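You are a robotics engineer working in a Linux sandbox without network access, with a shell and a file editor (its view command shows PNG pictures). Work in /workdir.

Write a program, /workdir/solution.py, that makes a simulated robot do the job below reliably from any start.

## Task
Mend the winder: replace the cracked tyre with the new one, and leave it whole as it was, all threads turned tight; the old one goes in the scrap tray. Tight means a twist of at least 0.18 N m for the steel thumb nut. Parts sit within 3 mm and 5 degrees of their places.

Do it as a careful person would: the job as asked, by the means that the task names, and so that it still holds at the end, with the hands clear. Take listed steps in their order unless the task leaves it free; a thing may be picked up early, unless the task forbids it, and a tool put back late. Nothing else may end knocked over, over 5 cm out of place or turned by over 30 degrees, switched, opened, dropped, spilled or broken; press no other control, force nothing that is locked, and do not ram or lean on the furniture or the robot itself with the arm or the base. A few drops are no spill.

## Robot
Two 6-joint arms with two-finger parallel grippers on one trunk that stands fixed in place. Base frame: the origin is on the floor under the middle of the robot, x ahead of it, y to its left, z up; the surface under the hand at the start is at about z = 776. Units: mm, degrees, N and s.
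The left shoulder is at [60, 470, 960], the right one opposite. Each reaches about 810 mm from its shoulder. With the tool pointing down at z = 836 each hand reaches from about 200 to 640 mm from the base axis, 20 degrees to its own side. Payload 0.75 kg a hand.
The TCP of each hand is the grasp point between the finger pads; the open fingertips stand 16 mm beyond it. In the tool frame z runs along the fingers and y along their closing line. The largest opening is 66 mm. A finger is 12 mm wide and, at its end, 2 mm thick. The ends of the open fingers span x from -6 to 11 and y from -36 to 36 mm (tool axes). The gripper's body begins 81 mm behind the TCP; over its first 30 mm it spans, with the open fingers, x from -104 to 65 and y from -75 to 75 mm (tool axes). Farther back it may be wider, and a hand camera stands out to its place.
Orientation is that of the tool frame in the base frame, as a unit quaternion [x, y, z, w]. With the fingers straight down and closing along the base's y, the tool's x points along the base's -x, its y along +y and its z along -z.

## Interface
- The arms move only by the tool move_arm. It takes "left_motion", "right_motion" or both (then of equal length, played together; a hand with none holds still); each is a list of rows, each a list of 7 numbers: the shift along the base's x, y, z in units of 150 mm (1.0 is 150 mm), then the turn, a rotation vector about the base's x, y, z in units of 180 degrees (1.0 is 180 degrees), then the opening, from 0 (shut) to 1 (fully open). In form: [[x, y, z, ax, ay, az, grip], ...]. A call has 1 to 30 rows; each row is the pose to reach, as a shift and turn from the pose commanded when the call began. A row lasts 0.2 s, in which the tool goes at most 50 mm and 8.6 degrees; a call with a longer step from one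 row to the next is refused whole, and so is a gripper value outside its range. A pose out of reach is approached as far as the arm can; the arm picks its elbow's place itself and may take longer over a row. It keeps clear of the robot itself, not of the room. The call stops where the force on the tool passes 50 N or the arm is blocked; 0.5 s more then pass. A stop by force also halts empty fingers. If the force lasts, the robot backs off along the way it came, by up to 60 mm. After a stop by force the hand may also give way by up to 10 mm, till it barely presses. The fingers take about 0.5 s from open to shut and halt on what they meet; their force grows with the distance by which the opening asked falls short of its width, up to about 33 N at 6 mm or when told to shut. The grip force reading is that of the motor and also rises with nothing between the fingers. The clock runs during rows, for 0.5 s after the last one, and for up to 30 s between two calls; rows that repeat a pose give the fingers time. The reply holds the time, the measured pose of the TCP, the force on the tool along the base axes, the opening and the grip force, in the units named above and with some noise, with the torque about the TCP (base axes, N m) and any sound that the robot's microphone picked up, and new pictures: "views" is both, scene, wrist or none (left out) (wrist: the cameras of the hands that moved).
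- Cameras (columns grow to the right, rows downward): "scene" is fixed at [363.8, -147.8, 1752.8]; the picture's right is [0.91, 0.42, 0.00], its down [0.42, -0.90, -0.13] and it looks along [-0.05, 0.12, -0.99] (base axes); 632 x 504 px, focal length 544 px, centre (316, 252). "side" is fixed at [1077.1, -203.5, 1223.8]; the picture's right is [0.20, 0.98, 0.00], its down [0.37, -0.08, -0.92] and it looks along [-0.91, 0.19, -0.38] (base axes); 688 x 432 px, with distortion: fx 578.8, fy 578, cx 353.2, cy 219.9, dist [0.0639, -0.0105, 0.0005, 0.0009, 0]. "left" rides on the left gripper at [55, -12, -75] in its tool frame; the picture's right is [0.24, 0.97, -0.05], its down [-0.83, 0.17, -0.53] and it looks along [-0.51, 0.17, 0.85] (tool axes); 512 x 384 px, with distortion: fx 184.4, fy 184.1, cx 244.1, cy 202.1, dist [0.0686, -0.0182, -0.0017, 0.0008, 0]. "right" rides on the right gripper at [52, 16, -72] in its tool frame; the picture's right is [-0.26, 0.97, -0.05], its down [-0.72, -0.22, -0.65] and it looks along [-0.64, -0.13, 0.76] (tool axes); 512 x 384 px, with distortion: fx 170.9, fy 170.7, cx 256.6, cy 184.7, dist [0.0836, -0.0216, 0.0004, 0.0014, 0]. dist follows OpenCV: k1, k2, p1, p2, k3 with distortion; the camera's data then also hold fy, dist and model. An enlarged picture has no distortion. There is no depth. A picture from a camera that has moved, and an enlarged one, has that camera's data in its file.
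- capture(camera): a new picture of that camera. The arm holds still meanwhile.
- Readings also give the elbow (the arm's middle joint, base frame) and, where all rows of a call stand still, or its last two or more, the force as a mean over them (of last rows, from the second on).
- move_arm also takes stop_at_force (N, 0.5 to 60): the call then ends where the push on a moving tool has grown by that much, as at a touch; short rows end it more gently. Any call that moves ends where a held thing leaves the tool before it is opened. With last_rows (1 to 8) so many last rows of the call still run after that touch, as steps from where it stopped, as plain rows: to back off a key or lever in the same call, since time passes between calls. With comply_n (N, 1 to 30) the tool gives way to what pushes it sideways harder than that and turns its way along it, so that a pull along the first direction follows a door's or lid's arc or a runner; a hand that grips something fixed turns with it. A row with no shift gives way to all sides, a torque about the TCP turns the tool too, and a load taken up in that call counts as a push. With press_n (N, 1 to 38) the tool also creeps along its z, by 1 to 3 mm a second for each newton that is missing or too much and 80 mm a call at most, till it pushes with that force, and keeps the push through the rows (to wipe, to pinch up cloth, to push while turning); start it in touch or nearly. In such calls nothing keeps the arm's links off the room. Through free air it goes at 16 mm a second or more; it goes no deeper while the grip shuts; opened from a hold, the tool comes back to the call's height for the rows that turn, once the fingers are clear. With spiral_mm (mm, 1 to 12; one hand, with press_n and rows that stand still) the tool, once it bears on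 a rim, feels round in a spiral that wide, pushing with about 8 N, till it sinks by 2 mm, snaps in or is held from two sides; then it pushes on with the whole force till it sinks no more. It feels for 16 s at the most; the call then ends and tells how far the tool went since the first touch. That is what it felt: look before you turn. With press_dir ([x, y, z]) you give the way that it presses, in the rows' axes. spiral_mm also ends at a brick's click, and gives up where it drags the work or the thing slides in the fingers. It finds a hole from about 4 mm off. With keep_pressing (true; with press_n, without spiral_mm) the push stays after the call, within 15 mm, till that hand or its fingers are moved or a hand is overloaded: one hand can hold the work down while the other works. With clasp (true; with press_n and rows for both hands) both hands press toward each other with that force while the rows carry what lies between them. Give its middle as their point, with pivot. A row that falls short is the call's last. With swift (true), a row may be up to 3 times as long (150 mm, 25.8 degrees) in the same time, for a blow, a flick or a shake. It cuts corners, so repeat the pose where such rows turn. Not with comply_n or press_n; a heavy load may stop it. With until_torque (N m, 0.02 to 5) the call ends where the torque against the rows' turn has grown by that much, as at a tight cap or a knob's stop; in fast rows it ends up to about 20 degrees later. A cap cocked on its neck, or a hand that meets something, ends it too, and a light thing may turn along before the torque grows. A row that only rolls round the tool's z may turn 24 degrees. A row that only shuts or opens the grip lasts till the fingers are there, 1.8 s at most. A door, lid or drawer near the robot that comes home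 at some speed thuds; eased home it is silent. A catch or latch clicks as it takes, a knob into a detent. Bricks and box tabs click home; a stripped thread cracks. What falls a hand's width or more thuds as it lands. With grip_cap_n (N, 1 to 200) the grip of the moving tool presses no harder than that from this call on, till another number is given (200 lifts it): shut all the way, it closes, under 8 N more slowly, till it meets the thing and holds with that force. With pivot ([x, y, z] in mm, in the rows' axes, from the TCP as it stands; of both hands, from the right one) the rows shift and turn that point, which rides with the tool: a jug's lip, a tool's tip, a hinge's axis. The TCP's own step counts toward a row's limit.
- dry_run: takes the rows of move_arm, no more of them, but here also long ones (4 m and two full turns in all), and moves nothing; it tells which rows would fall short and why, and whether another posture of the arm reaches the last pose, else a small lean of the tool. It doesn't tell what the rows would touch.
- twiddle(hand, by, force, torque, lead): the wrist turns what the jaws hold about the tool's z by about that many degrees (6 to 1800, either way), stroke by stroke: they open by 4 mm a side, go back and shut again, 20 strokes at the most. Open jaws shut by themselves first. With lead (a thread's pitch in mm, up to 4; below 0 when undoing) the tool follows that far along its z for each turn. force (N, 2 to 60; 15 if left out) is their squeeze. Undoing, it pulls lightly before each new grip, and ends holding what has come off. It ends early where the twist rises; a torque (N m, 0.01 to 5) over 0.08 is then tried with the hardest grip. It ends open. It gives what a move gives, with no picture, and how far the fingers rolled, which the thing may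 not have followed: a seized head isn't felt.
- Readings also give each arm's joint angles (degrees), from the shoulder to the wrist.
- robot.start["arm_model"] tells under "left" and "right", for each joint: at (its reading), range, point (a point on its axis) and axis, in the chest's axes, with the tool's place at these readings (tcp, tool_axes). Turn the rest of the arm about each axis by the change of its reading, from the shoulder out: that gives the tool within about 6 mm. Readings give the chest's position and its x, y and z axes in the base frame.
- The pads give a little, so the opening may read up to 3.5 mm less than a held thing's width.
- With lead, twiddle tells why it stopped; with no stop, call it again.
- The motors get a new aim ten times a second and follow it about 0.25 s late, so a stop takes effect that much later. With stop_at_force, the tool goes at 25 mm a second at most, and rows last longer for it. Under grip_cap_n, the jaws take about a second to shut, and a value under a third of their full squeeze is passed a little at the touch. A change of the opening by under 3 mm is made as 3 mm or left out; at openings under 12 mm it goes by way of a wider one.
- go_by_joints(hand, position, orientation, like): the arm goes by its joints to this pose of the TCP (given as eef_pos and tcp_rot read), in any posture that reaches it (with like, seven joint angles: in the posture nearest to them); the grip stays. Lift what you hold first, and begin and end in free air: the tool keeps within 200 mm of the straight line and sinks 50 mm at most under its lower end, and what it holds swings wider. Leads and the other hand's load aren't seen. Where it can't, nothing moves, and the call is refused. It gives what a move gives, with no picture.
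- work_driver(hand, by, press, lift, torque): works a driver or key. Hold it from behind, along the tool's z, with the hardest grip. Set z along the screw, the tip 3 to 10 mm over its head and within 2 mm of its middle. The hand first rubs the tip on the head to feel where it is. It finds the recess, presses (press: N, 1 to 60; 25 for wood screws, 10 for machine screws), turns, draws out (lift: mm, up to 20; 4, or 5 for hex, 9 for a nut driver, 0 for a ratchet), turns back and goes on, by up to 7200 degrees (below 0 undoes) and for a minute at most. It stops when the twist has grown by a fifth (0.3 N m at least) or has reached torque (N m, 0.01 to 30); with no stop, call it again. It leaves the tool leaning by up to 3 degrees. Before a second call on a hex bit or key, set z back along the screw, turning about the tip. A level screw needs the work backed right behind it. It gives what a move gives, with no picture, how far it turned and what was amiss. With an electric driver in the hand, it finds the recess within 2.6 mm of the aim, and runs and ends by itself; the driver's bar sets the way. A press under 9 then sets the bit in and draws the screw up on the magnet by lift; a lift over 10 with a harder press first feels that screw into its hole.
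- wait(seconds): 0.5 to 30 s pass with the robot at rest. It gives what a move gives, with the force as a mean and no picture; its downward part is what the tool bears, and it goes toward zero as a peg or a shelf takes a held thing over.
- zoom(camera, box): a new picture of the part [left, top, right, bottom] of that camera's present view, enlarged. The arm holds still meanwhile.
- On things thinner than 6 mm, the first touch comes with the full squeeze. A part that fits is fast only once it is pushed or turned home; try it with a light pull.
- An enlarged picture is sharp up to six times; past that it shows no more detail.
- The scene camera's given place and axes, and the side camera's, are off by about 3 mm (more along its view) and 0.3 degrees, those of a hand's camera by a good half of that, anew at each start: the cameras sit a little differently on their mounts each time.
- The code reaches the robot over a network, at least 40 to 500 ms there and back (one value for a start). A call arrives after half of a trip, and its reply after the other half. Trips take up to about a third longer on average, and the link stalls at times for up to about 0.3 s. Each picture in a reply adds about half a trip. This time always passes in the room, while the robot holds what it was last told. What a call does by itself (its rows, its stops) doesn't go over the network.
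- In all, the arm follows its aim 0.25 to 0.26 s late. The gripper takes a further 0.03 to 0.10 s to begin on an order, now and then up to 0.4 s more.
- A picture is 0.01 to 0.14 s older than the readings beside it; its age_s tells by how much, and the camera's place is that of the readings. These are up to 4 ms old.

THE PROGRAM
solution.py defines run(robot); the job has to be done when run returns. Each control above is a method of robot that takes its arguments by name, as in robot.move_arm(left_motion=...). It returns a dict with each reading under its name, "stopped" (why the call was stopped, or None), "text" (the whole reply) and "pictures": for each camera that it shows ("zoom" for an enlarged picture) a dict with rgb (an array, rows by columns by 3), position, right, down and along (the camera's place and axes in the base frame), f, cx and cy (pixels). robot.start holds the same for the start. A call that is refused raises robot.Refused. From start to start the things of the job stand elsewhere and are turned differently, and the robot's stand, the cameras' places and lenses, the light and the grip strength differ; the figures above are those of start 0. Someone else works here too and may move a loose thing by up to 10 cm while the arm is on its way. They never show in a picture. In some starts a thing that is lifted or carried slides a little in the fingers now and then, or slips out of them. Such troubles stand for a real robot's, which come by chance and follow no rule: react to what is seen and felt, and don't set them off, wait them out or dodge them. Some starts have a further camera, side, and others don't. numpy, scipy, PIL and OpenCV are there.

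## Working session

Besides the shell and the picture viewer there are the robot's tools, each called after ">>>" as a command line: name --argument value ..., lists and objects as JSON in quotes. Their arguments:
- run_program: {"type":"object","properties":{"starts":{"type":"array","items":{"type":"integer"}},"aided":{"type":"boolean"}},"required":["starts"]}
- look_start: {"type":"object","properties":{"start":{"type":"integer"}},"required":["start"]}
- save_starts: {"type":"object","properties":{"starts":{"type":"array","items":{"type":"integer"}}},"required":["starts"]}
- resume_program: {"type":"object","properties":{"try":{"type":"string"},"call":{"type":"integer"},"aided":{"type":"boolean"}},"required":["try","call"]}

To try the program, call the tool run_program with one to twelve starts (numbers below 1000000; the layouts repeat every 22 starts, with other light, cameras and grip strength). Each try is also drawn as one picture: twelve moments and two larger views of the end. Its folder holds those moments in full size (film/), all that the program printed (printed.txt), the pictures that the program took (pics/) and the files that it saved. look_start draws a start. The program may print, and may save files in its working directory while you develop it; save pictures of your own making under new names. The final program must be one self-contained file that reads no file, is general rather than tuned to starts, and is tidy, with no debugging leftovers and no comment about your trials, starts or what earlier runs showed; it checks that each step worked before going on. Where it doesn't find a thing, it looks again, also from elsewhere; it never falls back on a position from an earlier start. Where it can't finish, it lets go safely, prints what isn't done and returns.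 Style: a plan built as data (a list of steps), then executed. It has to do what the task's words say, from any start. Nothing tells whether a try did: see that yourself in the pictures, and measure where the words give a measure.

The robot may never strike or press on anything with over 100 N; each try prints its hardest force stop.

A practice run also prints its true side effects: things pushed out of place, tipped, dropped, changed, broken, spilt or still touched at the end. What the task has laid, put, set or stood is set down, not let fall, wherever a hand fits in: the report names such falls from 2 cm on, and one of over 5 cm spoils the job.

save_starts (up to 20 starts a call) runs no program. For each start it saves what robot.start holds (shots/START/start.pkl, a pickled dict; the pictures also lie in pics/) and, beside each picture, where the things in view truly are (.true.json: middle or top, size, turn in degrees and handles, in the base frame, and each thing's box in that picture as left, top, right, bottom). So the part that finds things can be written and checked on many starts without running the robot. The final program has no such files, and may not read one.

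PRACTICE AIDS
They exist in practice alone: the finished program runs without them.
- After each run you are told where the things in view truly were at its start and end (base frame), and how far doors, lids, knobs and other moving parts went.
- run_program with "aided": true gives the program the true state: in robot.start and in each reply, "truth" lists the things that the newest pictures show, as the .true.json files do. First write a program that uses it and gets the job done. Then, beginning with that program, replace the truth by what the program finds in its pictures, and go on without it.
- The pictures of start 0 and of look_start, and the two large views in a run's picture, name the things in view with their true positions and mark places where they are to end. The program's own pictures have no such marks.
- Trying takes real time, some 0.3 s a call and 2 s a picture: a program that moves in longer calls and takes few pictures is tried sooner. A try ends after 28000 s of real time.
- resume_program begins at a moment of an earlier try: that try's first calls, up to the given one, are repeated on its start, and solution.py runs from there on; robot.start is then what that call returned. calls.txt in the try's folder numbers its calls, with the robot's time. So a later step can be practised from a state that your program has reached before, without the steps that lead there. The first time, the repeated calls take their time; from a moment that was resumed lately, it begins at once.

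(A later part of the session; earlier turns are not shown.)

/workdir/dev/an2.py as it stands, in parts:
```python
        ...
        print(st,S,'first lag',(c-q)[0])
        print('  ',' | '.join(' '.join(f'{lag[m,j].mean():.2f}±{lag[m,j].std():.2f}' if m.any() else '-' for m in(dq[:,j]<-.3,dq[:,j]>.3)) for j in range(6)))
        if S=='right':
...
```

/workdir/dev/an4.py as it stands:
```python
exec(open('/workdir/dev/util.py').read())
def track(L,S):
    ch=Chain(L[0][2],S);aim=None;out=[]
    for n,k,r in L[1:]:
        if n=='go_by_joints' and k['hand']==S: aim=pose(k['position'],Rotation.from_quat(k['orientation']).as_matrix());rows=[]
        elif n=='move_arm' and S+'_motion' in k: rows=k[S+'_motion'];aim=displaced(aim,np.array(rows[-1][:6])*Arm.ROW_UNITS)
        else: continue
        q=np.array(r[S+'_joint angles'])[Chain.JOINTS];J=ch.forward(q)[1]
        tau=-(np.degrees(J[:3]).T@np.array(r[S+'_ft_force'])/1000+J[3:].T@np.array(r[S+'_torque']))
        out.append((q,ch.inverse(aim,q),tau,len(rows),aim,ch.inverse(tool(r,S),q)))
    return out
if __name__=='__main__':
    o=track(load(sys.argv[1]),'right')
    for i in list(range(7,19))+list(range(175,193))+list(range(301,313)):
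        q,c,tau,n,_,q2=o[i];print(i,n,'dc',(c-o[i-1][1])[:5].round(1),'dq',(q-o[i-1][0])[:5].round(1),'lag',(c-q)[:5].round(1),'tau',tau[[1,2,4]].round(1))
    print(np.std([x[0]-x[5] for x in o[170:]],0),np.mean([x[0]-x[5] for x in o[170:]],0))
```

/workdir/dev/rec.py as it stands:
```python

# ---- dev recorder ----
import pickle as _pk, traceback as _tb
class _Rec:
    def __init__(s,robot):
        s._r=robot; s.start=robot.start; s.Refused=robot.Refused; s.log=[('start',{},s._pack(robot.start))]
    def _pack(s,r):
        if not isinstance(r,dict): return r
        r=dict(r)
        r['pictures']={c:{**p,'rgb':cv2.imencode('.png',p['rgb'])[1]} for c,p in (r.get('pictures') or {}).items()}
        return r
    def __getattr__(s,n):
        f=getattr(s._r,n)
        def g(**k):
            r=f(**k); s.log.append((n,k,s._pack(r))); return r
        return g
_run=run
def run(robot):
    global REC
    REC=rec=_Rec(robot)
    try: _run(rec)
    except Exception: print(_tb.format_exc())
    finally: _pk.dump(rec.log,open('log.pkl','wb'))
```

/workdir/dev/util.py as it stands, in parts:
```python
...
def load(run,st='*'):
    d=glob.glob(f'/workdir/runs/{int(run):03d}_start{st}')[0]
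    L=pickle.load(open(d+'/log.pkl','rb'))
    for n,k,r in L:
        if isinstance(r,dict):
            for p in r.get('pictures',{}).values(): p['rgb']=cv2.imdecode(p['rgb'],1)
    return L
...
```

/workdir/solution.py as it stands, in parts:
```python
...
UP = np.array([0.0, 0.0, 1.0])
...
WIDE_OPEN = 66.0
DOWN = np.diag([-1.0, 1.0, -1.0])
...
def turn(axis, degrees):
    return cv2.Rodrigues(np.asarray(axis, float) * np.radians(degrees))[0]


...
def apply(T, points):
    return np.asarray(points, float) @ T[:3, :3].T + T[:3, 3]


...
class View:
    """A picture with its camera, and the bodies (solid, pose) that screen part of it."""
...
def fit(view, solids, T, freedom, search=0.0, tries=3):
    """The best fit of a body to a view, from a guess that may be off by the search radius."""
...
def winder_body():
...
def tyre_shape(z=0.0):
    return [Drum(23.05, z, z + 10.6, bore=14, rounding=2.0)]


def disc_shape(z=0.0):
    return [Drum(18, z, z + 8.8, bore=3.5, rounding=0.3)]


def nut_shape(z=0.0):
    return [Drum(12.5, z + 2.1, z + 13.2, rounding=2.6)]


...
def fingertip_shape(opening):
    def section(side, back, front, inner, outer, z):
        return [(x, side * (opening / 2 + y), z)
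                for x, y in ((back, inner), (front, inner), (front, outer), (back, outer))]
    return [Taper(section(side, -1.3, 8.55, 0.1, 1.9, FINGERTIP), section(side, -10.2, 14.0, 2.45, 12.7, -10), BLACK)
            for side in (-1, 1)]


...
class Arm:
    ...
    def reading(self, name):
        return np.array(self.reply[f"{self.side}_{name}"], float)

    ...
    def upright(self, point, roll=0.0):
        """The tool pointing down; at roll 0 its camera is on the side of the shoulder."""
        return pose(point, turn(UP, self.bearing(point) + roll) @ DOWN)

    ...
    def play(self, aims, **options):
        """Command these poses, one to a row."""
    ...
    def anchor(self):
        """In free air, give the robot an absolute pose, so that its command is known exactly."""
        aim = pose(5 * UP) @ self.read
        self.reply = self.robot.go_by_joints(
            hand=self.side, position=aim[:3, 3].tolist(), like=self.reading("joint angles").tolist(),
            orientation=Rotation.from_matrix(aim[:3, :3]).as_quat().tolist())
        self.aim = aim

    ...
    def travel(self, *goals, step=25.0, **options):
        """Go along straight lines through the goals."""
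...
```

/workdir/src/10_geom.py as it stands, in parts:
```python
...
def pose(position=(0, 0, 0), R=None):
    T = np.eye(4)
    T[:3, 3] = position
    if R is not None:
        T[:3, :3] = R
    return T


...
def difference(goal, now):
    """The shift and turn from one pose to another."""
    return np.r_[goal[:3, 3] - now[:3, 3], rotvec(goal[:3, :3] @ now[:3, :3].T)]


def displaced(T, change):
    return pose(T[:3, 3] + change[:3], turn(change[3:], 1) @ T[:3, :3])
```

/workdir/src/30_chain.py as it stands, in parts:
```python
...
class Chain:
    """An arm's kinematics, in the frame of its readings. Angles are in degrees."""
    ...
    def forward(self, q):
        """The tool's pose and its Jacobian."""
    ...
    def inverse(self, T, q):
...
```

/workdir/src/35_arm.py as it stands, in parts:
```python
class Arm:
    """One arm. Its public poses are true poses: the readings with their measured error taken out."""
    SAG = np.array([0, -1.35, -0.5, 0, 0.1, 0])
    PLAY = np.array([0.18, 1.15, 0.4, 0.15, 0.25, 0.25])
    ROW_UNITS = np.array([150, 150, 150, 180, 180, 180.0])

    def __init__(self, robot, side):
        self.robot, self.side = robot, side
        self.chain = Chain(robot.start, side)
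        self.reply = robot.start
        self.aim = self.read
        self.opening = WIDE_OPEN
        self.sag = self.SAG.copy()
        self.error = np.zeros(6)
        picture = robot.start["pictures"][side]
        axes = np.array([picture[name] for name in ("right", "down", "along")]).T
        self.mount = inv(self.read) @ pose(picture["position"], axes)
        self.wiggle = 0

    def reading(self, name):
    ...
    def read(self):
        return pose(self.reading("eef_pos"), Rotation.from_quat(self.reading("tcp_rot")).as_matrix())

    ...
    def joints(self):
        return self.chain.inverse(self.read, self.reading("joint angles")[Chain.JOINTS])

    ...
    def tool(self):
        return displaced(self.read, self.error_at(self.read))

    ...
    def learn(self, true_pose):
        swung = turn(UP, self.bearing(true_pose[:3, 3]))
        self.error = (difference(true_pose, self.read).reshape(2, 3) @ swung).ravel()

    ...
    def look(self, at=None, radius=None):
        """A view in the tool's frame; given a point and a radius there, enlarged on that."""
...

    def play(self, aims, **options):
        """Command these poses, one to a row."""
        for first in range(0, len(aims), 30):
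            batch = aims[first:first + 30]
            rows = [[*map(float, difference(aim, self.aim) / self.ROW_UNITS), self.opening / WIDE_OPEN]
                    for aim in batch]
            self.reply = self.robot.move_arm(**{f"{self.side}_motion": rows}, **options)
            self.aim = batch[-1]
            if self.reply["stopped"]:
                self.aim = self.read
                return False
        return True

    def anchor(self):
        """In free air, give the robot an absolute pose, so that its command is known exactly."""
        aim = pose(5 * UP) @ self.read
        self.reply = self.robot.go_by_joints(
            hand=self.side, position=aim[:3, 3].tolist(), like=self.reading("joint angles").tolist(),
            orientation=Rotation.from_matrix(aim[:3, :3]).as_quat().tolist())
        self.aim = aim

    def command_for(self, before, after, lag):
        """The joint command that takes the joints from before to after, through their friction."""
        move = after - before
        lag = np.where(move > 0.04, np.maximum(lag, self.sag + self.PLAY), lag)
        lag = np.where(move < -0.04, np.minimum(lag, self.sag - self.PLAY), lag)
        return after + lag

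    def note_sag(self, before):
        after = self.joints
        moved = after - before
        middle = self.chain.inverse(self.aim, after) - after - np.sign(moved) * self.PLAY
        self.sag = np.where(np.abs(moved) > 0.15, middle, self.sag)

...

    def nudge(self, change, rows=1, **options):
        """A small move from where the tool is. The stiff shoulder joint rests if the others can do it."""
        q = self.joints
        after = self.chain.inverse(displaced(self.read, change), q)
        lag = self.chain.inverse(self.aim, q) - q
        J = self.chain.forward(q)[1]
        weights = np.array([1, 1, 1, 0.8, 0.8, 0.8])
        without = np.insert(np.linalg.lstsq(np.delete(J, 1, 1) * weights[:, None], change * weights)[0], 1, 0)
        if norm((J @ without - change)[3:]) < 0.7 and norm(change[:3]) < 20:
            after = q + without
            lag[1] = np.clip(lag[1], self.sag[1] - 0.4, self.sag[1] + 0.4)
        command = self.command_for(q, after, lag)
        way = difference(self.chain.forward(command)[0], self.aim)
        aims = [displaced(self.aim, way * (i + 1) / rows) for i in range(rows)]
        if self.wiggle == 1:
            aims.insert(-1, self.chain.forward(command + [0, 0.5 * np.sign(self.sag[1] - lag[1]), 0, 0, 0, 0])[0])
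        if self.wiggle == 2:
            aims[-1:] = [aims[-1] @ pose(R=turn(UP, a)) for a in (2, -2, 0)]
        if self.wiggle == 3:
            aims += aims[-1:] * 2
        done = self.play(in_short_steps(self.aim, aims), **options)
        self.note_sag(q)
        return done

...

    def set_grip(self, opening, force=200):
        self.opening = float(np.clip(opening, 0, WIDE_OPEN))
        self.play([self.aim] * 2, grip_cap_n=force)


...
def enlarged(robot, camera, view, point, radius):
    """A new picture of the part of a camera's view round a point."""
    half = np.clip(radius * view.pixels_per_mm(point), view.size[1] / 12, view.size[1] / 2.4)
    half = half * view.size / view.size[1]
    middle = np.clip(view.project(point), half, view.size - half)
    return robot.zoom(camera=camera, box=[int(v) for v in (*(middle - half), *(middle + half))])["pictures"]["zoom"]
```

```bash
cd /workdir; cat > dev/an5.py <<'E'
exec(open('/workdir/dev/util.py').read())
L=load(6);S='right';ch=Chain(L[0][2],S)
def emu(lam,tp,tr,wr,seed='prev',N=400):
    aim=None;out=[];W=np.array([1e-3]*3+[wr*np.pi/180]*3)
    for n,k,r in L[1:N]:
        q=np.array(r[S+'_joint angles'])[Chain.JOINTS]
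        if n=='go_by_joints': aim=pose(k['position'],Rotation.from_quat(k['orientation']).as_matrix());c=ch.inverse(aim,q)
        else:
            prev=np.zeros(6)
            for row in k[S+'_motion']:
                row=np.array(row[:6])*Arm.ROW_UNITS
                for f in(.5,1):
                    T=displaced(aim,prev+(row-prev)*f)
                    for it in range(30):
                        now,J=ch.forward(c);e=difference(T,now)
                        if norm(e[:3])<tp and norm(e[3:])<tr:break
                        J=np.degrees(J*W[:,None]);c=c+np.degrees(J.T@np.linalg.solve(J@J.T+lam**2*np.eye(6),e*W))
                prev=row
            aim=displaced(aim,prev)
        out.append((q,c))
    q=np.array([o[0] for o in out]);c=np.array([o[1] for o in out]);lag=(c-q)[1:];dq=np.diff(q,axis=0)
    return lag,dq
def rep(lag,dq,sel=slice(None)):
    lag=lag[sel];dq=dq[sel]
    return ' | '.join(' '.join(f'{lag[m,j].mean():.2f}±{lag[m,j].std():.2f}' if m.any() else '-' for m in(dq[:,j]<-.25,dq[:,j]>.25)) for j in range(5))
if __name__=='__main__':
  e=emu(1e-3,.01,.01,1)
  for b in range(8):print('exact',b,rep(*e,slice(b*42,b*42+42)))
  print('exact all',rep(*e))
  for a in [(.05,1,.57,1),(.05,1,.57,.3),(.1,1,.57,1),(.02,1,.57,1),(.05,1,1.15,1),(.05,1.5,1.15,1),(.05,2,1.15,1)]: print(a,rep(*emu(*a)))
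E
python3 dev/an5.py
```

```text
exact 0 -0.31±0.07 0.11±0.07 | -3.06±0.10 -0.26±0.02 | -0.63±0.24 0.16±0.45 | -0.14±0.08 -0.00±0.10 | -0.13±0.23 0.12±0.24
exact 1 -0.12±0.03 0.09±0.10 | -2.85±0.33 -0.26±0.06 | -0.70±0.39 0.12±0.36 | -0.02±0.14 0.12±0.11 | -0.19±0.37 0.04±0.26
exact 2 -0.10±0.02 0.08±0.11 | -2.94±0.12 -0.32±0.13 | -0.51±0.21 0.02±0.29 | -0.06±0.08 -0.00±0.10 | -0.17±0.16 -0.09±0.19
exact 3 -0.16±0.08 0.07±0.06 | -3.01±0.08 -0.19±0.15 | -0.59±0.38 0.02±0.29 | -0.02±0.12 0.06±0.13 | -0.14±0.21 0.10±0.27
exact 4 -0.29±0.06 0.11±0.04 | -3.23±0.78 -1.16±0.98 | -0.34±1.38 -0.02±1.17 | -0.14±0.08 -0.00±0.05 | -0.11±0.63 -0.09±0.72
exact 5 -0.23±0.00 0.18±0.04 | -2.62±0.29 -0.97±0.76 | -0.28±0.98 -0.19±0.69 | -0.05±0.11 0.10±0.08 | -0.08±0.49 -0.06±0.58
exact 6 -0.20±0.03 0.06±0.07 | -2.41±1.17 -0.72±0.82 | -0.48±1.07 -0.10±0.93 | -0.00±0.07 0.07±0.11 | -0.06±0.43 -0.03±0.62
exact 7 -0.16±0.07 0.06±0.06 | -2.44±0.93 -0.83±0.21 | -1.16±1.10 -0.83±0.72 | -0.04±0.11 0.08±0.11 | 0.35±0.41 0.29±0.54
exact all -0.18±0.09 0.09±0.09 | -2.79±0.70 -0.68±0.72 | -0.59±0.94 -0.12±0.77 | -0.05±0.11 0.05±0.11 | -0.07±0.43 0.03±0.50
(0.05, 1, 0.57, 1) -0.17±0.09 0.10±0.09 | -2.64±0.67 -0.84±0.73 | -0.30±0.96 -0.33±0.77 | -0.05±0.11 0.05±0.11 | 0.02±0.42 -0.10±0.52
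(0.05, 1, 0.57, 0.3) -0.16±0.09 0.10±0.10 | -2.58±0.69 -0.91±0.75 | -0.19±1.00 -0.38±0.78 | -0.05±0.11 0.05±0.11 | 0.07±0.43 -0.17±0.54
(0.1, 1, 0.57, 1) -0.18±0.09 0.10±0.10 | -2.59±0.71 -0.86±0.74 | -0.11±1.01 -0.44±0.77 | -0.04±0.11 0.05±0.12 | 0.06±0.42 -0.18±0.53
(0.02, 1, 0.57, 1) -0.18±0.09 0.09±0.09 | -2.75±0.65 -0.77±0.72 | -0.49±0.93 -0.17±0.75 | -0.05±0.11 0.05±0.11 | -0.04±0.42 -0.02±0.50
(0.05, 1, 1.15, 1) -0.17±0.09 0.10±0.09 | -2.63±0.67 -0.83±0.73 | -0.29±0.96 -0.34±0.77 | -0.05±0.11 0.05±0.11 | 0.03±0.42 -0.11±0.52
(0.05, 1.5, 1.15, 1) -0.17±0.09 0.10±0.09 | -2.59±0.66 -0.90±0.75 | -0.24±0.99 -0.36±0.77 | -0.04±0.14 0.05±0.11 | 0.04±0.43 -0.13±0.53
(0.05, 2, 1.15, 1) -0.17±0.09 0.10±0.09 | -2.54±0.67 -0.93±0.77 | -0.22±0.99 -0.38±0.80 | -0.04±0.14 0.05±0.11 | 0.05±0.44 -0.14±0.53
```

```bash
cd /workdir; cat > dev/x.py <<'E'
np.set_printoptions(precision=1,suppress=True,linewidth=250)
def run(robot):
    a=Arm(robot,'right');a.anchor();sh=a.chain.shoulder;ch=a.chain
    p=np.r_[sh[:2]+585*turn(UP,30)[:2,0],870];a.travel(a.upright(p))
    Q=lambda:a.reading('joint angles')[Chain.JOINTS]
    def series(name,fs):
        o=[]
        for f in fs:
            try:f()
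            except robot.Refused as e: print(e);break
            o.append(np.r_[Q(),ch.inverse(a.aim,Q()),a.read[2,3],a.reply['clock']])
        if not o:return
        o=np.array(o);print(name,'dt',np.diff(o[:,-1]).mean().round(1))
        for j in(1,2,4):print('  q',j,o[:,j],'lag',o[:,6+j]-o[:,j])
    series('same',[lambda n=n:a.play([a.aim]*n) for n in(1,1,1,10,10)])
    series('roll',[lambda s=s:a.play([a.aim@pose(R=turn(UP,s*20*(i+1))) for i in range(3)]) for s in(1,-1)*4])
    def jt(d): return ch.forward(ch.inverse(a.aim,Q())+d)[0]
    e=np.array([0,0,.4,0,-.4,0])
    series('elbow',[lambda s=s:a.play([jt(s*e)]) for s in[1]*8+[-1]*8])
    def gj(T):
        a.reply=robot.go_by_joints(hand='right',position=T[:3,3].tolist(),orientation=Rotation.from_matrix(T[:3,:3]).as_quat().tolist(),like=a.reading('joint angles').tolist());a.aim=T
    series('gj elbow',[lambda s=s:gj(jt(s*e)) for s in[1]*8+[-1]*8])
    series('gj roll',[lambda s=s:gj(a.aim@pose(R=turn(UP,s*60))) for s in(1,-1)*4])
    series('same',[lambda n=n:a.play([a.aim]*n) for n in(1,1,10)])
E
cat src/*.py dev/x.py dev/rec.py > solution.py
```

```text
(no output)
```

>>> run_program --starts '[1]' --aided true

```text
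start 1: the program ran to its end; ended at 63 s after 58 calls; force stops 0; side effects: none; picture: runs/007_start1/film.png
truly, at the start (base frame, mm): table bobbin winder middle [403.0, 29.0, 807.0], turned -141.0 degrees; new tyre middle [431.0, -165.0, 788.0], turned 9.0 degrees; brass clamp disc middle [394.0, 22.0, 827.0], turned -141.0 degrees; steel thumb nut middle [394.0, 22.0, 838.0], turned -141.0 degrees; cracked tyre middle [394.0, 22.0, 818.0], turned -141.0 degrees; scrap top [496.0, 206.0, 779.0], turned 114.0 degrees; spare tyre board middle [457.0, -169.0, 779.0], turned 43.0 degrees; scrap tray middle [496.0, 206.0, 786.0], turned 114.0 degrees
truly, at the end (base frame, mm): table bobbin winder middle [403.0, 29.0, 807.0], turned -141.0 degrees; new tyre middle [431.0, -165.0, 788.0], turned 9.0 degrees; brass clamp disc middle [394.0, 22.0, 827.0], turned -141.0 degrees; steel thumb nut middle [394.0, 22.0, 838.0], turned -141.0 degrees; cracked tyre middle [394.0, 22.0, 818.0], turned -141.0 degrees; scrap top [496.0, 206.0, 779.0], turned 114.0 degrees; spare tyre board middle [457.0, -169.0, 779.0], turned 43.0 degrees; steel washer middle [750.0, -233.0, 778.0], turned 49.0 degrees; steel washer middle [734.0, -66.0, 778.0], turned 119.0 degrees; steel ruler middle [636.0, -402.0, 776.0], turned 126.0 degrees; pen cap middle [771.0, -396.0, 782.0], turned -61.0 degrees; ballpoint pen middle [823.0, -367.0, 780.0], turned -61.0 degrees; quilting ruler middle [902.0, -180.0, 777.0], turned 90.0 degrees; paper pattern middle [902.0, -53.0, 776.0], its own corners [[980.0, -373.0, 781.0], [1165.0, 181.0, 776.0], [641.0, 183.0, 776.0], [832.0, -382.0, 776.0]], 100% lying open; scrap tray middle [496.0, 206.0, 786.0], turned 114.0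 degrees; tailors chalk middle [613.0, -585.0, 779.0], turned -99.0 degrees
same dt 1.7
  q 1 [58.8 58.8 58.8 58.8 58.8] lag [-1.5 -1.5 -1.5 -1.5 -1.5]
  q 2 [30.6 30.6 30.6 30.6 30.6] lag [1.2 1.2 1.2 1.2 1.2]
  q 4 [91.1 91.1 91.1 91.1 91.1] lag [-0.9 -0.9 -0.9 -0.9 -0.9]
roll dt 1.2
  q 1 [58.8 58.8 58.8 58.8 58.8 58.8 58.8 58.8] lag [-1.5 -1.5 -1.5 -1.5 -1.5 -1.5 -1.5 -1.5]
  q 2 [31.3 31.3 32.  32.  31.9 31.7 31.9 31.9] lag [ 0.4  0.5 -0.3 -0.2 -0.2  0.1 -0.2 -0.1]
  q 4 [90.7 90.8 90.2 90.3 90.3 90.4 90.2 90.2] lag [-0.5 -0.6 -0.  -0.1 -0.1 -0.2 -0.  -0. ]
elbow dt 0.8
  q 1 [58.8 58.8 58.8 58.8 58.8 58.8 58.8 58.8 58.8 58.8 58.8 58.8 58.8 58.8 58.8 58.8] lag [-1.5 -1.5 -1.5 -1.5 -1.5 -1.5 -1.5 -1.5 -1.5 -1.5 -1.5 -1.5 -1.5 -1.5 -1.5 -1.5]
  q 2 [31.9 32.  33.1 33.1 34.1 34.1 34.3 35.3 35.3 35.3 34.8 34.4 34.1 33.5 33.  31.8] lag [ 0.3  0.6 -0.1  0.3 -0.3  0.1  0.3 -0.3 -0.7 -1.1 -1.  -1.  -1.1 -0.9 -0.8  0. ]
  q 4 [90.1 89.9 89.2 89.  88.3 88.2 87.8 87.1 87.1 87.3 87.7 88.2 88.5 89.  89.6 90.4] lag [-0.3 -0.5 -0.2 -0.4 -0.1 -0.4 -0.4 -0.1  0.3  0.5  0.5  0.4  0.5  0.4  0.2 -0.2]
gj elbow dt 0.8
  q 1 [58.8 58.8 58.8 58.8 58.8 58.8 58.8 58.8 58.8 58.8 58.8 58.8 58.8 58.8 58.8 58.8] lag [-1.5 -1.5 -1.5 -1.5 -1.5 -1.5 -1.5 -1.5 -1.5 -1.5 -1.5 -1.5 -1.5 -1.5 -1.5 -1.5]
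  q 2 [32.3 32.7 32.7 33.3 34.1 34.1 34.9 35.1 35.1 35.1 34.8 34.5 34.2 33.8 33.8 33. ] lag [-0.1 -0.1  0.3  0.1 -0.3  0.1 -0.3 -0.1 -0.5 -0.9 -1.  -1.1 -1.2 -1.1 -1.5 -1.1]
  q 4 [89.9 89.6 89.5 88.9 88.2 88.1 87.5 87.2 87.2 87.4 87.8 88.2 88.5 88.9 89.1 89.6] lag [-0.1 -0.2 -0.5 -0.3 -0.  -0.3 -0.1 -0.2  0.2  0.4  0.4  0.4  0.5  0.5  0.7  0.6]
gj roll dt 1.6
  q 1 [58.8 58.8 58.8 58.8 58.8 58.8 58.8 58.8] lag [-1.5 -1.5 -1.5 -1.5 -1.5 -1.5 -1.5 -1.5]
  q 2 [31.5 31.6 31.8 31.8 31.8 31.8 31.8 31.8] lag [0.3 0.3 0.  0.1 0.  0.1 0.  0.1]
  q 4 [90.7 90.5 90.4 90.4 90.4 90.4 90.4 90.4] lag [-0.5 -0.3 -0.2 -0.2 -0.2 -0.2 -0.2 -0.2]
same dt 1.7
  q 1 [58.8 58.8 58.8] lag [-1.5 -1.5 -1.5]
  q 2 [31.8 31.8 31.8] lag [0.1 0.1 0.1]
  q 4 [90.4 90.4 90.4] lag [-0.2 -0.2 -0.2]
```

```bash
cd /workdir; cat > dev/an6.py <<'E'
__name__='x'
exec(open('/workdir/dev/an4.py').read())
o=track(load(6),'right')
print('travels: dc_sh dc_el dc_roll | lag_el before, after | lag sh after, dq sh')
for i in range(169,337,6):
    q,c=o[i][:2];q0,c0=o[i-1][:2];print((c-c0)[[1,2,5]].round(1),round((c0-q0)[2],1),round((c-q)[2],1),round((c-q)[1],1),round((q-q0)[1],1),end=' ;; ')
print()
for lo,hi in((2,169),(170,337)):
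  X=[];y=[]
  for i in range(lo,hi):
    q,c=o[i][:2];q0,c0=o[i-1][:2]
    if (i-1)%6 and abs(q[2]-q0[2])>.15: X.append([1,(c-c0)[1],(c-c0)[2],(c-c0)[4]+(c-c0)[2],(c0-q0)[1],(c0-q0)[2],(q0-o[i-2][0])[2].clip(-.3,.3)]);y.append((q-q0)[2])
  X=np.array(X);y=np.array(y);b=np.linalg.lstsq(X,y)[0];print(len(y),b,(y-X@b).std(),y.std())
E
python3 dev/an6.py | tr -s ' '
```

```text
travels: dc_sh dc_el dc_roll | lag_el before, after | lag sh after, dq sh
[ 18.9 -27.8 39.3] 0.4 -0.9 -0.4 18.1 ;; [ 1.9 -7.1 -29. ] -1.4 0.2 -1.0 2.6 ;; [-2.4 1.6 29.6] -1.4 -1.1 -2.7 -1.4 ;; [-1.5 2.9 -6.7] -0.4 0.8 -3.3 0.0 ;; [ 2.7 3.9 -9.9] -1.5 1.9 -1.3 1.5 ;; [-6. 7.1 -8.8] -1.1 0.6 -3.4 -3.9 ;; [ 4.5 -8.2 -14. ] -1.3 -1.6 -0.2 2.2 ;; [ 5.1 1.9 38.6] 2.6 -0.1 -0.7 1.4 ;; [ 2.9 -7.8 -28.8] -1.3 -1.7 -0.0 1.3 ;; [-1.8 3. 29.1] -0.5 -0.7 -2.7 -2.0 ;; [-2.7 4.4 -6.6] -0.9 -0.6 -3.0 -0.8 ;; [ 2.6 0.5 -10.6] 0.5 1.2 -1.5 2.1 ;; [-5.7 4.7 -8.7] 0.6 -0.2 -2.9 -4.1 ;; [ 4.4 -7.6 -13.2] 0.9 -1.3 -0.3 2.5 ;; [ 0.5 10.8 38.4] -0.8 0.2 -0.5 -0.5 ;; [ 3.1 -7.2 -28.5] -1.1 -3.1 0.7 0.5 ;; [-2.4 -1. 29.8] -0.7 -0.3 -2.7 -0.4 ;; [-2.2 3.7 -8. ] 2.1 1.2 -3.7 -1.1 ;; [-0.5 3. -9.7] 0.0 -0.9 -2.5 -0.1 ;; [-4.7 6.1 -8.8] -1.5 -0.6 -2.8 -3.5 ;; [ 2.7 -8.8 -13.2] -0.9 -0.2 -0.7 3.2 ;; [-0.3 8.7 39.2] -0.7 -1.6 -0.5 -0.5 ;; [ 2.5 -8. -28.4] -1.3 0.5 -1.1 2.6 ;; [-2.3 3.3 30. ] -1.7 -1.2 -2.7 -1.5 ;; [-1.9 3.1 -7.3] -0.1 0.5 -3.4 -0.3 ;; [ 3.3 2.6 -9.7] 0.0 -1.5 0.4 -0.2 ;; [-4.5 4.5 -9.6] -1.5 -0.7 -2.7 -3.1 ;; [ 5.3 -7.6 -13.7] -1.3 -0.2 -0.8 3.7 ;; 
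104 [ 0.11 -0.04 0.66 -0.04 -0.02 0.5 0.19] 0.2297038034571714 0.6679025003696282
126 [ 0.01 -0.11 0.95 0.02 -0.09 0.39 0.69] 0.8763098787060737 1.9169972438307323
```

```bash
cd /workdir; cat > dev/x.py <<'E'
np.set_printoptions(precision=1,suppress=True,linewidth=250)
def run(robot):
    a=Arm(robot,'right');a.anchor();sh=a.chain.shoulder;ch=a.chain
    p=np.r_[sh[:2]+585*turn(UP,30)[:2,0],870];a.travel(a.upright(p))
    Q=lambda:a.reading('joint angles')[Chain.JOINTS]
    def gj(T):
        a.reply=robot.go_by_joints(hand='right',position=T[:3,3].tolist(),orientation=Rotation.from_matrix(T[:3,:3]).as_quat().tolist(),like=np.insert(ch.inverse(T,Q()),2,0).tolist());a.aim=T
    def wig(T): a.play([T@pose(R=turn(UP,x)) for x in(0,20,0,20,0)])
    def slow(T): a.play([displaced(a.aim,difference(T,a.aim)*i/6) for i in range(1,7)])
    def side(T): a.play([pose(4*UP)@T,pose(-4*UP)@T,T])
    q0=Q()+[0,-1.4,0,0,0,0]
    for name,f in(('row',lambda T:a.play([T])),('gj',gj),('wig',wig),('slow',slow),('side',side)):
        rng=np.random.default_rng(0);o=[]
        for i in range(24):
            d=rng.uniform(-1,1,6)*[.6,0,2,.8,.8,3];d[4]-=d[2];c=q0+d
            f(ch.forward(c)[0]);o.append((Q(),c))
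        o=np.array(o);lag=(o[:,1]-o[:,0])[1:];dq=np.diff(o[:,0],axis=0)
        print(name,' | '.join(' '.join(f'{lag[m,j].mean():.2f}±{lag[m,j].std():.2f}' if m.any() else '-' for m in(dq[:,j]<-.15,dq[:,j]>.15)) for j in range(6)))
E
cat src/*.py dev/x.py dev/rec.py > solution.py
```

```text
(no output)
```

>>> run_program --starts '[3]' --aided true

```text
start 3: the program ran to its end; ended at 163 s after 122 calls; force stops 0; side effects: none; picture: runs/008_start3/film.png
truly, at the start (base frame, mm): table bobbin winder middle [433.0, 37.0, 804.0], turned -68.0 degrees; new tyre middle [376.0, 261.0, 784.0], turned 53.0 degrees; brass clamp disc middle [437.0, 26.0, 826.0], turned -68.0 degrees; steel thumb nut middle [437.0, 26.0, 837.0], turned -68.0 degrees; cracked tyre middle [437.0, 26.0, 816.0], turned -68.0 degrees; scrap top [354.0, -227.0, 774.0], turned -90.0 degrees; scrap tray middle [354.0, -227.0, 781.0], turned -90.0 degrees; spare tyre board middle [399.0, 244.0, 774.0], turned -108.0 degrees; steel washer middle [670.0, -61.0, 773.0], turned 121.0 degrees
truly, at the end (base frame, mm): table bobbin winder middle [433.0, 37.0, 804.0], turned -68.0 degrees; new tyre middle [376.0, 261.0, 784.0], turned 53.0 degrees; brass clamp disc middle [437.0, 26.0, 826.0], turned -68.0 degrees; steel thumb nut middle [437.0, 26.0, 837.0], turned -68.0 degrees; cracked tyre middle [437.0, 26.0, 816.0], turned -68.0 degrees; scrap top [354.0, -227.0, 774.0], turned -90.0 degrees; steel washer middle [692.0, -227.0, 773.0], turned 51.0 degrees; steel washer middle [670.0, -61.0, 773.0], turned 121.0 degrees; scrap tray middle [354.0, -227.0, 781.0], turned -90.0 degrees; steel ruler middle [586.0, -401.0, 771.0], turned 128.0 degrees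; pen cap middle [721.0, -389.0, 776.0], turned -59.0 degrees; ballpoint pen middle [771.0, -358.0, 775.0], turned -59.0 degrees; quilting ruler middle [843.0, -169.0, 772.0], turned 92.0 degrees; paper pattern middle [837.0, -42.0, 771.0], its own corners [[928.0, -359.0, 776.0], [1091.0, 203.0, 771.0], [568.0, 184.0, 771.0], [780.0, -373.0, 771.0]], 100% lying open; spare tyre board middle [399.0, 244.0, 774.0], turned -108.0 degrees
row -0.14±0.08 0.19±0.05 | -1.73±0.05 -2.00±0.06 | -0.90±0.71 -0.22±0.48 | -0.18±0.09 0.26±0.05 | -0.21±0.32 0.40±0.45 | -0.23±0.20 0.28±0.16
gj -0.13±0.04 0.19±0.06 | -1.67±0.05 -1.94±0.09 | -0.50±0.34 -0.16±0.40 | -0.21±0.14 0.13±0.14 | -0.11±0.30 0.07±0.28 | -0.26±0.16 0.17±0.11
wig -0.10±0.03 0.14±0.02 | -1.69±0.10 -1.97±0.09 | -0.27±0.54 -0.53±0.29 | -0.02±0.06 -0.05±0.06 | 0.19±0.24 0.01±0.35 | -0.51±0.17 -0.50±0.15
slow -0.18±0.06 0.17±0.04 | -1.74±0.05 -2.00±0.00 | -0.89±0.55 -0.13±0.30 | -0.04±0.10 0.20±0.10 | -0.08±0.19 0.43±0.47 | -0.10±0.14 0.32±0.16
side -0.15±0.04 0.16±0.06 | -1.61±0.08 -1.92±0.12 | -0.43±0.59 -0.24±0.51 | -0.09±0.16 0.21±0.13 | 0.12±0.37 0.09±0.45 | -0.14±0.12 0.26±0.11
```

```bash
cd /workdir; python3 - <<'E'
s=open('src/35_arm.py').read()
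s=s.replace("        self.wiggle = 0\n","")
s=s.replace("PLAY = np.array([0.18, 1.15, 0.4, 0.15, 0.25, 0.25])","PLAY = np.array([0.15, 1.25, 0.22, 0.14, 0.12, 0.22])").replace("SAG = np.array([0, -1.35, -0.5, 0, 0.1, 0])","SAG = np.array([0, -1.45, -0.4, 0, 0.05, 0])")
i=s.index("    def anchor(self)");j=s.index("    def command_for")
s=s[:i]+'''    def jump(self, command):
        """In free air, command these joint angles outright. The robot's aim is then known exactly."""
        aim = self.chain.forward(command)[0]
        self.reply = self.robot.go_by_joints(
            hand=self.side, position=aim[:3, 3].tolist(), like=np.insert(command, 2, 0).tolist(),
            orientation=Rotation.from_matrix(aim[:3, :3]).as_quat().tolist())
        self.aim = aim

    def anchor(self):
        self.jump(self.joints + self.SAG)

    def calibrate_camera(self):
        """Correct the camera's place on the hand by where it sees the fingertips."""
        tips = fit(self.look((3, 0, 8), 45), fingertip_shape(self.width), np.eye(4),
                   (2, 2, 2.5, 0.12, 0.12, 0.12, 0), search=5, tries=1)
        if tips.support > 0.6:
            self.mount = inv(tips.pose) @ self.mount
        return tips

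'''+s[j:]
s=s.replace("np.where(np.abs(moved) > 0.15, middle, self.sag)","np.where(np.abs(moved) > [0.15, 0.5, 0.15, 0.15, 0.15, 0.15], (middle + self.sag) / 2, self.sag)")
i=s.index("    def nudge(self");j=s.index("    def set_grip")
s=s[:i]+'''    def nudge(self, change):
        """A small move in free air. The stiff shoulder joint rests if the others can do it."""
        q = self.joints
        J = self.chain.forward(q)[1]
        weights = np.array([1, 1, 1, 0.5, 0.5, 0.5])
        without = np.insert(np.linalg.lstsq(np.delete(J, 1, 1) * weights[:, None], change * weights)[0], 1, 0)
        if norm((J @ without - change)[3:]) < 0.9 and norm(change[:3]) < 20:
            after = q + without
        else:
            after = self.chain.inverse(displaced(self.read, change), q)
        self.jump(self.command_for(q, after, self.sag))
        self.note_sag(q)
        stuck = (np.abs(after - q) > 0.04) & (np.abs(self.joints - q) < 0.3 * np.abs(after - q))
        self.sag += stuck * np.clip(0.5 * (after - q), -0.3, 0.3)

    def settle(self, goal, across=0.8, height=1.5, tries=8):
        for _ in range(tries):
            miss = difference(goal, self.tool)
            if norm(miss[:2]) < across and abs(miss[2]) < height and norm(miss[3:]) < 1.3:
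                return True
            self.nudge(miss)
        return False

'''+s[j:]
open('src/35_arm.py','w').write(s)
E
cat > dev/xc.py <<'E'
np.set_printoptions(precision=1,suppress=True,linewidth=250)
BODY=winder_body();FULL=BODY+tyre_shape(37.5)+disc_shape(48.3)+nut_shape(57.1)
W=pose([406,-57,776],turn(UP,-40))
def P(a,s=''):
    print(s,'t',a.reply['clock'],'tcp',a.tool[:3,3]-W[:3,3],'tilt',np.degrees(a.tool[:2,2]),'roll',a.joints[5].round(),'F',a.reading('ft_force'),'Tz',a.reading('torque')[2],'w',a.width,a.reading('finger_force'),a.reply['stopped'] or '',{k:v for k,v in a.reply.items() if not k.startswith(('left','right','chest','truth','pict','text','clock','stopped'))} or '')
def sight(a,M,search=8):
    f=fit(a.look(),M,inv(a.tool)@W,[20,20,20,10,10,10,0],search=search)
    e=a.error.copy();a.learn(W@inv(f.pose));print('  sight',round(f.support,2),a.error-e)
def nutz(a,z):
    T=inv(a.tool)@W@pose((0,0,z));f=fit(a.look(T[:3,3],40),nut_shape(),T,[.3,.3,5,0,0,0,0],search=3);print('  nut',apply(inv(W)@a.tool,f.pose[:3,3]),round(f.support,2));return apply(inv(W)@a.tool,f.pose[:3,3])[2]
E
cat > dev/x.py <<'E'
def run(robot):
    l=Arm(robot,'left');l.anchor();l.travel(pose([330,376,1020],DOWN))
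    a=Arm(robot,'right');a.anchor();t=a.calibrate_camera();print(t.support,t.pose[:3,3])
    c=W[:3,3];a.opening=38
    a.travel(a.upright(c+[0,0,115],0));sight(a,FULL,25)
    a.travel(a.upright(c+[0,0,100],-140));sight(a,FULL)
    a.settle(a.upright(c+[0,0,95],-140));P(a)
    a.travel(a.upright(c+[0,0,78],-140),step=5);P(a)
    a.settle(a.upright(c+[0,0,76.5],-140));sight(a,FULL);P(a);z=nutz(a,57)
    for k in range(2):
        a.set_grip(0,20);P(a,'grip')
        for i in range(4):
            a.play([a.aim@pose(R=turn(UP,-10*(j+1))) for j in range(7)]);P(a)
        a.set_grip(38);sight(a,BODY);z=nutz(a,z)
        a.play([a.aim@pose(R=turn(UP,20*(j+1))) for j in range(7)]);a.play([a.aim@pose(R=turn(UP,20*(j+1))) for j in range(7)]);P(a)
    for k in range(2):
        a.reply=robot.twiddle(hand='right',by=-720,lead=-1.25,force=15);P(a,'twiddle');sight(a,BODY);z=nutz(a,z)
E
cat src/*.py dev/xc.py dev/x.py dev/rec.py > solution.py
```

```text
(no output)
```

>>> run_program --starts '[0]' --aided true

```text
start 0: the program ran to its end; ended at 128 s after 39 calls; force stops 0; side effects: bw nut is still touched; bw nut was turned back after it was tightened; picture: runs/009_start0/film.png
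truly, at the start (base frame, mm): table bobbin winder middle [397.0, -50.0, 808.0], turned -40.0 degrees; new tyre middle [471.0, -271.0, 789.0], turned 9.0 degrees; brass clamp disc middle [406.0, -57.0, 829.0], turned -40.0 degrees; steel thumb nut middle [406.0, -57.0, 840.0], turned -40.0 degrees; cracked tyre middle [406.0, -57.0, 819.0], turned -40.0 degrees; scrap top [472.0, 136.0, 780.0], turned 100.0 degrees; scrap tray middle [472.0, 136.0, 787.0], turned 100.0 degrees; spare tyre board middle [467.0, -257.0, 779.0], turned 72.0 degrees
truly, at the end (base frame, mm): table bobbin winder middle [397.0, -49.0, 808.0], turned -40.0 degrees; new tyre middle [471.0, -271.0, 789.0], turned 9.0 degrees; brass clamp disc middle [406.0, -57.0, 829.0], turned -40.0 degrees; steel thumb nut middle [406.0, -57.0, 842.0], turned 83.0 degrees; cracked tyre middle [406.0, -57.0, 819.0], turned -40.0 degrees; scrap top [472.0, 136.0, 780.0], turned 100.0 degrees; scrap tray middle [472.0, 136.0, 787.0], turned 100.0 degrees; spare tyre board middle [467.0, -257.0, 779.0], turned 72.0 degrees; steel washer middle [727.0, -121.0, 778.0], turned 116.0 degrees; paper ball middle [385.0, 682.0, 787.0], turned -42.0 degrees; steel washer middle [736.0, -289.0, 778.0], turned 46.0 degrees
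0.9809182510324814 [-1.5  1.7 -0.4]
  sight 0.86 [ 4.1  2.  -2.5 -3.1 -0.4  1.7]
  sight 0.84 [-1.6 -0.4 -0.6 -0.2 -0.2 -0.1]
 t 15.9 tcp [ 0.3 -0.3 96. ] tilt [0.6 0.6] roll 139.0 F [ 9.1 11.3  2.3] Tz -0.01 w 38.0 0.1  
 t 17.5 tcp [-0.6 -0.9 76.8] tilt [-0.2 -0.4] roll 139.0 F [-4.1 -5.4  3.7] Tz 0.0 w 38.0 0.1  
  sight 0.82 [ 0.3  0.1  0.8  0.  -0.1  0.1]
 t 18.5 tcp [ 0.6  0.5 77.7] tilt [0.1 0.1] roll 139.0 F [6.9 7.8 1.9] Tz 0.03 w 38.0 0.1  
  nut [-0.2 -0.1 57. ] 0.82
grip t 21.2 tcp [ 0.3  1.2 77.1] tilt [0.  0.3] roll 139.0 F [-3.5 -1.9  0. ] Tz -0.03 w 23.4 18.9  
 t 23.4 tcp [-0.5  0.9 77.1] tilt [-0.1  0.1] roll 70.0 F [1.3 1.8 3.7] Tz -0.07 w 23.4 18.0  
 t 25.6 tcp [-0.2 -0.2 77.3] tilt [-0.1 -0.1] roll 0.0 F [11.4 13.   5.9] Tz -0.03 w 23.1 18.6  
 t 27.8 tcp [ 0.3 -0.1 77.3] tilt [-0.1  0. ] roll -70.0 F [4.5 2.9 2.5] Tz -0.04 w 23.1 18.5  
 t 30.0 tcp [ 0.7  0.4 77.4] tilt [0.1 0.2] roll -140.0 F [2.7 2.2 3.2] Tz 0.0 w 23.1 18.7  
  sight 0.85 [-0.9 -0.2  0.1  0.3  0.1  0.1]
  nut [-0.2 -0.2 57.3] 0.88
 t 36.8 tcp [-0.6 -0.9 76.8] tilt [-0.4  0.2] roll 139.0 F [-3.8 -4.2 -0.9] Tz -0.02 w 38.3 0.1  
grip t 38.6 tcp [-0.6 -0.7 76.9] tilt [-0.6  0.2] roll 139.0 F [-5.5 -6.7  0.1] Tz -0.03 w 23.8 18.6  
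 t 40.8 tcp [-0.4 -0.7 77. ] tilt [-0.4  0.2] roll 70.0 F [7.6 7.6 4.3] Tz -0.02 w 23.8 18.1  
 t 43.0 tcp [-0.5 -0.7 77. ] tilt [-0.6  0.3] roll -0.0 F [3.3 3.9 1.6] Tz -0.02 w 23.8 18.3  
 t 45.2 tcp [-0.5 -0.7 77. ] tilt [-0.6  0.2] roll -70.0 F [6.6 8.4 3.7] Tz -0.04 w 23.8 18.0  
 t 47.4 tcp [-0.5 -0.7 77. ] tilt [-0.5  0.3] roll -140.0 F [8.6 8.7 4.9] Tz -0.03 w 23.8 18.7  
  sight 0.86 [ 0.6 -0.2 -0.  -0.1  0.   0.1]
  nut [-0.3 -0.3 57.8] 0.87
 t 54.3 tcp [-0.2 -0.5 76.9] tilt [-0.4 -0. ] roll 139.0 F [-2.7 -3.1 -1.7] Tz 0.02 w 38.0 0.0  
twiddle t 91.2 tcp [-0.1 -0.2 78.2] tilt [ 0.2 -0.6] roll -175.0 F [-1.7 -4.7 -0.1] Tz -0.03 w 24.1 12.6 the arm has no room for the strokes {'fingers rolled': -293.0, 'strokes': 5}
  sight 0.77 [ 0.1 -0.1 -0.1 -0.1 -0.5 -0.1]
  nut [-0.2 -0.6 58.4] 0.86
twiddle t 127.4 tcp [-1.8 -0.9 74.6] tilt [ 1.5 -1.3] roll -175.0 F [-0.5 -4.1  0.4] Tz -0.05 w 24.1 12.9 the arm has no room for the strokes {'fingers rolled': -3.0, 'strokes': 3}
  sight 0.76 [-0.1 -0.6  0.4  0.1  0.3  0.1]
  nut [-0.2 -0.3 58.7] 0.85
```

```bash
cd /workdir; python3 - <<'E'
s=open('src/35_arm.py').read()
s=s.replace('''    def set_grip(self''','''    def roll(self, degrees, rise=0.0, step=22.0, **options):
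        """Turn about the tool's axis, clockwise from above if positive."""
        way = np.r_[rise * UP, degrees * self.aim[:3, 2]]
        count = int(abs(degrees) / step) + 1
        return self.send([way * (i + 1) / count for i in range(count)], **options)

    def set_grip(self''')
i=s.index("    def play(self");j=s.index("    def jump")
s=s[:i]+'''    def send(self, changes, **options):
        """Run rows that are changes of the present aim. False if the robot stopped them early."""
        rows = [[*map(float, change / self.ROW_UNITS), self.opening / WIDE_OPEN] for change in changes]
        self.reply = self.robot.move_arm(**{f"{self.side}_motion": rows}, **options)
        self.aim = self.read if self.reply["stopped"] else displaced(self.aim, changes[-1])
        return not self.reply["stopped"]

    def play(self, aims, **options):
        return all(self.send([difference(aim, self.aim) for aim in aims[first:first + 16]], **options)
                   for first in range(0, len(aims), 16))

'''+s[j:]
open('src/35_arm.py','w').write(s)
E
cat > dev/x.py <<'E'
def run(robot):
    l=Arm(robot,'left');l.anchor();l.travel(pose([330,376,1020],DOWN))
    a=Arm(robot,'right');a.anchor();t=a.calibrate_camera()
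    side=View(robot.start['pictures']['side']);c=W[:3,3];a.opening=36
    snap=lambda p=c+[0,0,55]:enlarged(robot,'side',side,p,45)
    a.travel(a.upright(c+[0,0,115],0));sight(a,FULL,25)
    a.travel(a.upright(c+[0,0,100],-150));sight(a,FULL)
    a.settle(a.upright(c+[0,0,95],-150))
    a.travel(a.upright(c+[0,0,78],-150),step=5);z=57
    for k in range(16):
        a.settle(a.upright(c+[0,0,z+19.5],-150))
        a.set_grip(0,20);a.roll(-300,.67);z+=.67
        if z>61:
            sight(a,BODY);z=nutz(a,z);P(a,f'stroke {k}');z0=a.tool[2,3];aim=a.aim;qc=a.chain.inverse(aim,a.joints)
            for d in(.5,1.0):
                a.play([a.chain.forward(qc+[0,0,-d,0,d,0])[0]]);P(a,'   pull')
            sight(a,BODY);z2=nutz(a,z+a.tool[2,3]-z0);snap()
            if z2>z+1.2:break
            a.play([aim])
        a.set_grip(36);a.roll(300)
    a.travel(a.upright(c+[0,0,110],150),step=5);P(a,'up');snap();a.look();a.look((0,0,30),45)
E
cat src/*.py dev/xc.py dev/x.py dev/rec.py > solution.py
```

```text
(no output)
```

>>> run_program --starts '[0]' --aided true

```text
start 0: the program ran to its end; ended at 140 s after 90 calls; force stops 0; side effects: bw nut is still touched; picture: runs/010_start0/film.png
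truly, at the start (base frame, mm): table bobbin winder middle [397.0, -50.0, 808.0], turned -40.0 degrees; new tyre middle [471.0, -271.0, 789.0], turned 9.0 degrees; brass clamp disc middle [406.0, -57.0, 829.0], turned -40.0 degrees; steel thumb nut middle [406.0, -57.0, 840.0], turned -40.0 degrees; cracked tyre middle [406.0, -57.0, 819.0], turned -40.0 degrees; scrap top [472.0, 136.0, 780.0], turned 100.0 degrees; scrap tray middle [472.0, 136.0, 787.0], turned 100.0 degrees; spare tyre board middle [467.0, -257.0, 779.0], turned 72.0 degrees
truly, at the end (base frame, mm): table bobbin winder middle [395.0, -53.0, 808.0], turned -42.0 degrees; new tyre middle [471.0, -271.0, 789.0], turned 9.0 degrees; brass clamp disc middle [404.0, -61.0, 829.0], turned -42.0 degrees; steel thumb nut middle [403.0, -60.0, 869.0], turned 124.0 degrees; cracked tyre middle [404.0, -61.0, 819.0], turned -42.0 degrees; scrap top [472.0, 136.0, 780.0], turned 100.0 degrees; scrap tray middle [472.0, 136.0, 787.0], turned 100.0 degrees; spare tyre board middle [467.0, -257.0, 779.0], turned 72.0 degrees; steel washer middle [727.0, -121.0, 778.0], turned 116.0 degrees; paper ball middle [385.0, 682.0, 787.0], turned -42.0 degrees; steel washer middle [736.0, -289.0, 778.0], turned 46.0 degrees
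  sight 0.86 [ 4.   2.  -2.5 -3.1 -0.4  1.7]
  sight 0.83 [-1.8 -0.5  0.2 -0.3 -0.3 -0.2]
  sight 0.81 [0.3 0.1 0.  0.5 0.3 1. ]
  nut [-0.1 -0.  61.4] 0.91
stroke 5 t 80.9 tcp [ 0.3 -0.3 79.4] tilt [-0.2  0.1] roll -150.0 F [-7.9 -8.4 -0.5] Tz -0.08 w 23.1 19.9  
   pull t 83.2 tcp [-0.5 -1.  80. ] tilt [-0.4 -0.1] roll -150.0 F [-5.5 -7.4 -2.1] Tz -0.07 w 23.1 19.2  
   pull t 84.2 tcp [-0.5 -1.1 80.1] tilt [-0.5 -0.1] roll -151.0 F [-14.2 -16.7  -5.2] Tz -0.05 w 23.1 19.7  
  sight 0.8 [ 1.2 -0.  -0.2 -0.2  0.1  0. ]
  nut [-0.1  0.1 61.4] 0.88
  sight 0.8 [-0.  -0.1  0.1  0.2 -0.1  0.5]
  nut [-0.1  0.  62.1] 0.92
stroke 6 t 98.8 tcp [ 0.1 -0.3 80.7] tilt [-0.4 -0.3] roll -149.0 F [-3.8 -4.8  1. ] Tz -0.04 w 23.1 18.5  
   pull t 100.8 tcp [-0.3 -1.  80.9] tilt [-0.5 -0.5] roll -149.0 F [-15.1 -17.2  -9.8] Tz -0.1 w 23.1 18.3  
   pull t 101.8 tcp [-0.8 -1.5 81.2] tilt [-0.9 -0.6] roll -149.0 F [-16.2 -18.9 -10.6] Tz -0.07 w 23.4 19.4  
  sight 0.8 [ 1.5  0.2 -0.  -0.1  0.1 -0. ]
  nut [-0.   0.1 62.2] 0.88
  sight 0.81 [ 0.1  0.1 -0.1  0.1 -0.   0.6]
  nut [-0.  -0.  62.9] 0.9
stroke 7 t 115.6 tcp [-0.3 -0.5 80.9] tilt [0.1 0.1] roll -148.0 F [ 7.   6.1 -0.4] Tz -0.08 w 23.1 18.9  
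   pull t 117.7 tcp [-1.1 -1.3 81.3] tilt [-0.1 -0.2] roll -149.0 F [-6.5 -7.7 -8.5] Tz -0.12 w 23.1 18.9  
   pull t 118.6 tcp [-1.6 -1.8 83.3] tilt [-0.3 -0.6] roll -149.0 F [-10.7 -12.3 -14.8] Tz -0.1 w 23.4 19.6  
  sight 0.8 [ 1.8 -0.1 -0.1  0.1 -0.   0.3]
  nut [-0.  0. 63.] 0.87
  sight 0.8 [-0.1  0.4  0.2 -0.1  0.   0.4]
  nut [-0.6  0.  63.9] 0.88
stroke 8 t 132.3 tcp [-0.3  0.  83.8] tilt [-0.1 -0.6] roll -147.0 F [-1.7 -2.1 -1.7] Tz -0.05 w 23.1 19.0  
   pull t 134.3 tcp [-0.3  0.  83.8] tilt [-0.1 -0.6] roll -148.0 F [-5.5 -7.3 -2.9] Tz -0.08 w 23.1 19.4  
   pull t 135.3 tcp [-0.2  0.3 85.1] tilt [-0.1 -0.6] roll -148.0 F [-7.4 -9.2 -5.4] Tz -0.02 w 23.1 19.1  
  sight 0.79 [-0.2 -0.   0.1  0.   0.1 -0.6]
  nut [-0.6  0.2 65.4] 0.88
up t 138.6 tcp [ -0.8   0.8 105.5] tilt [-0.2 -0.3] roll -148.0 F [ 0.2  1.9 -7.5] Tz -0.02 w 23.1 18.6
```

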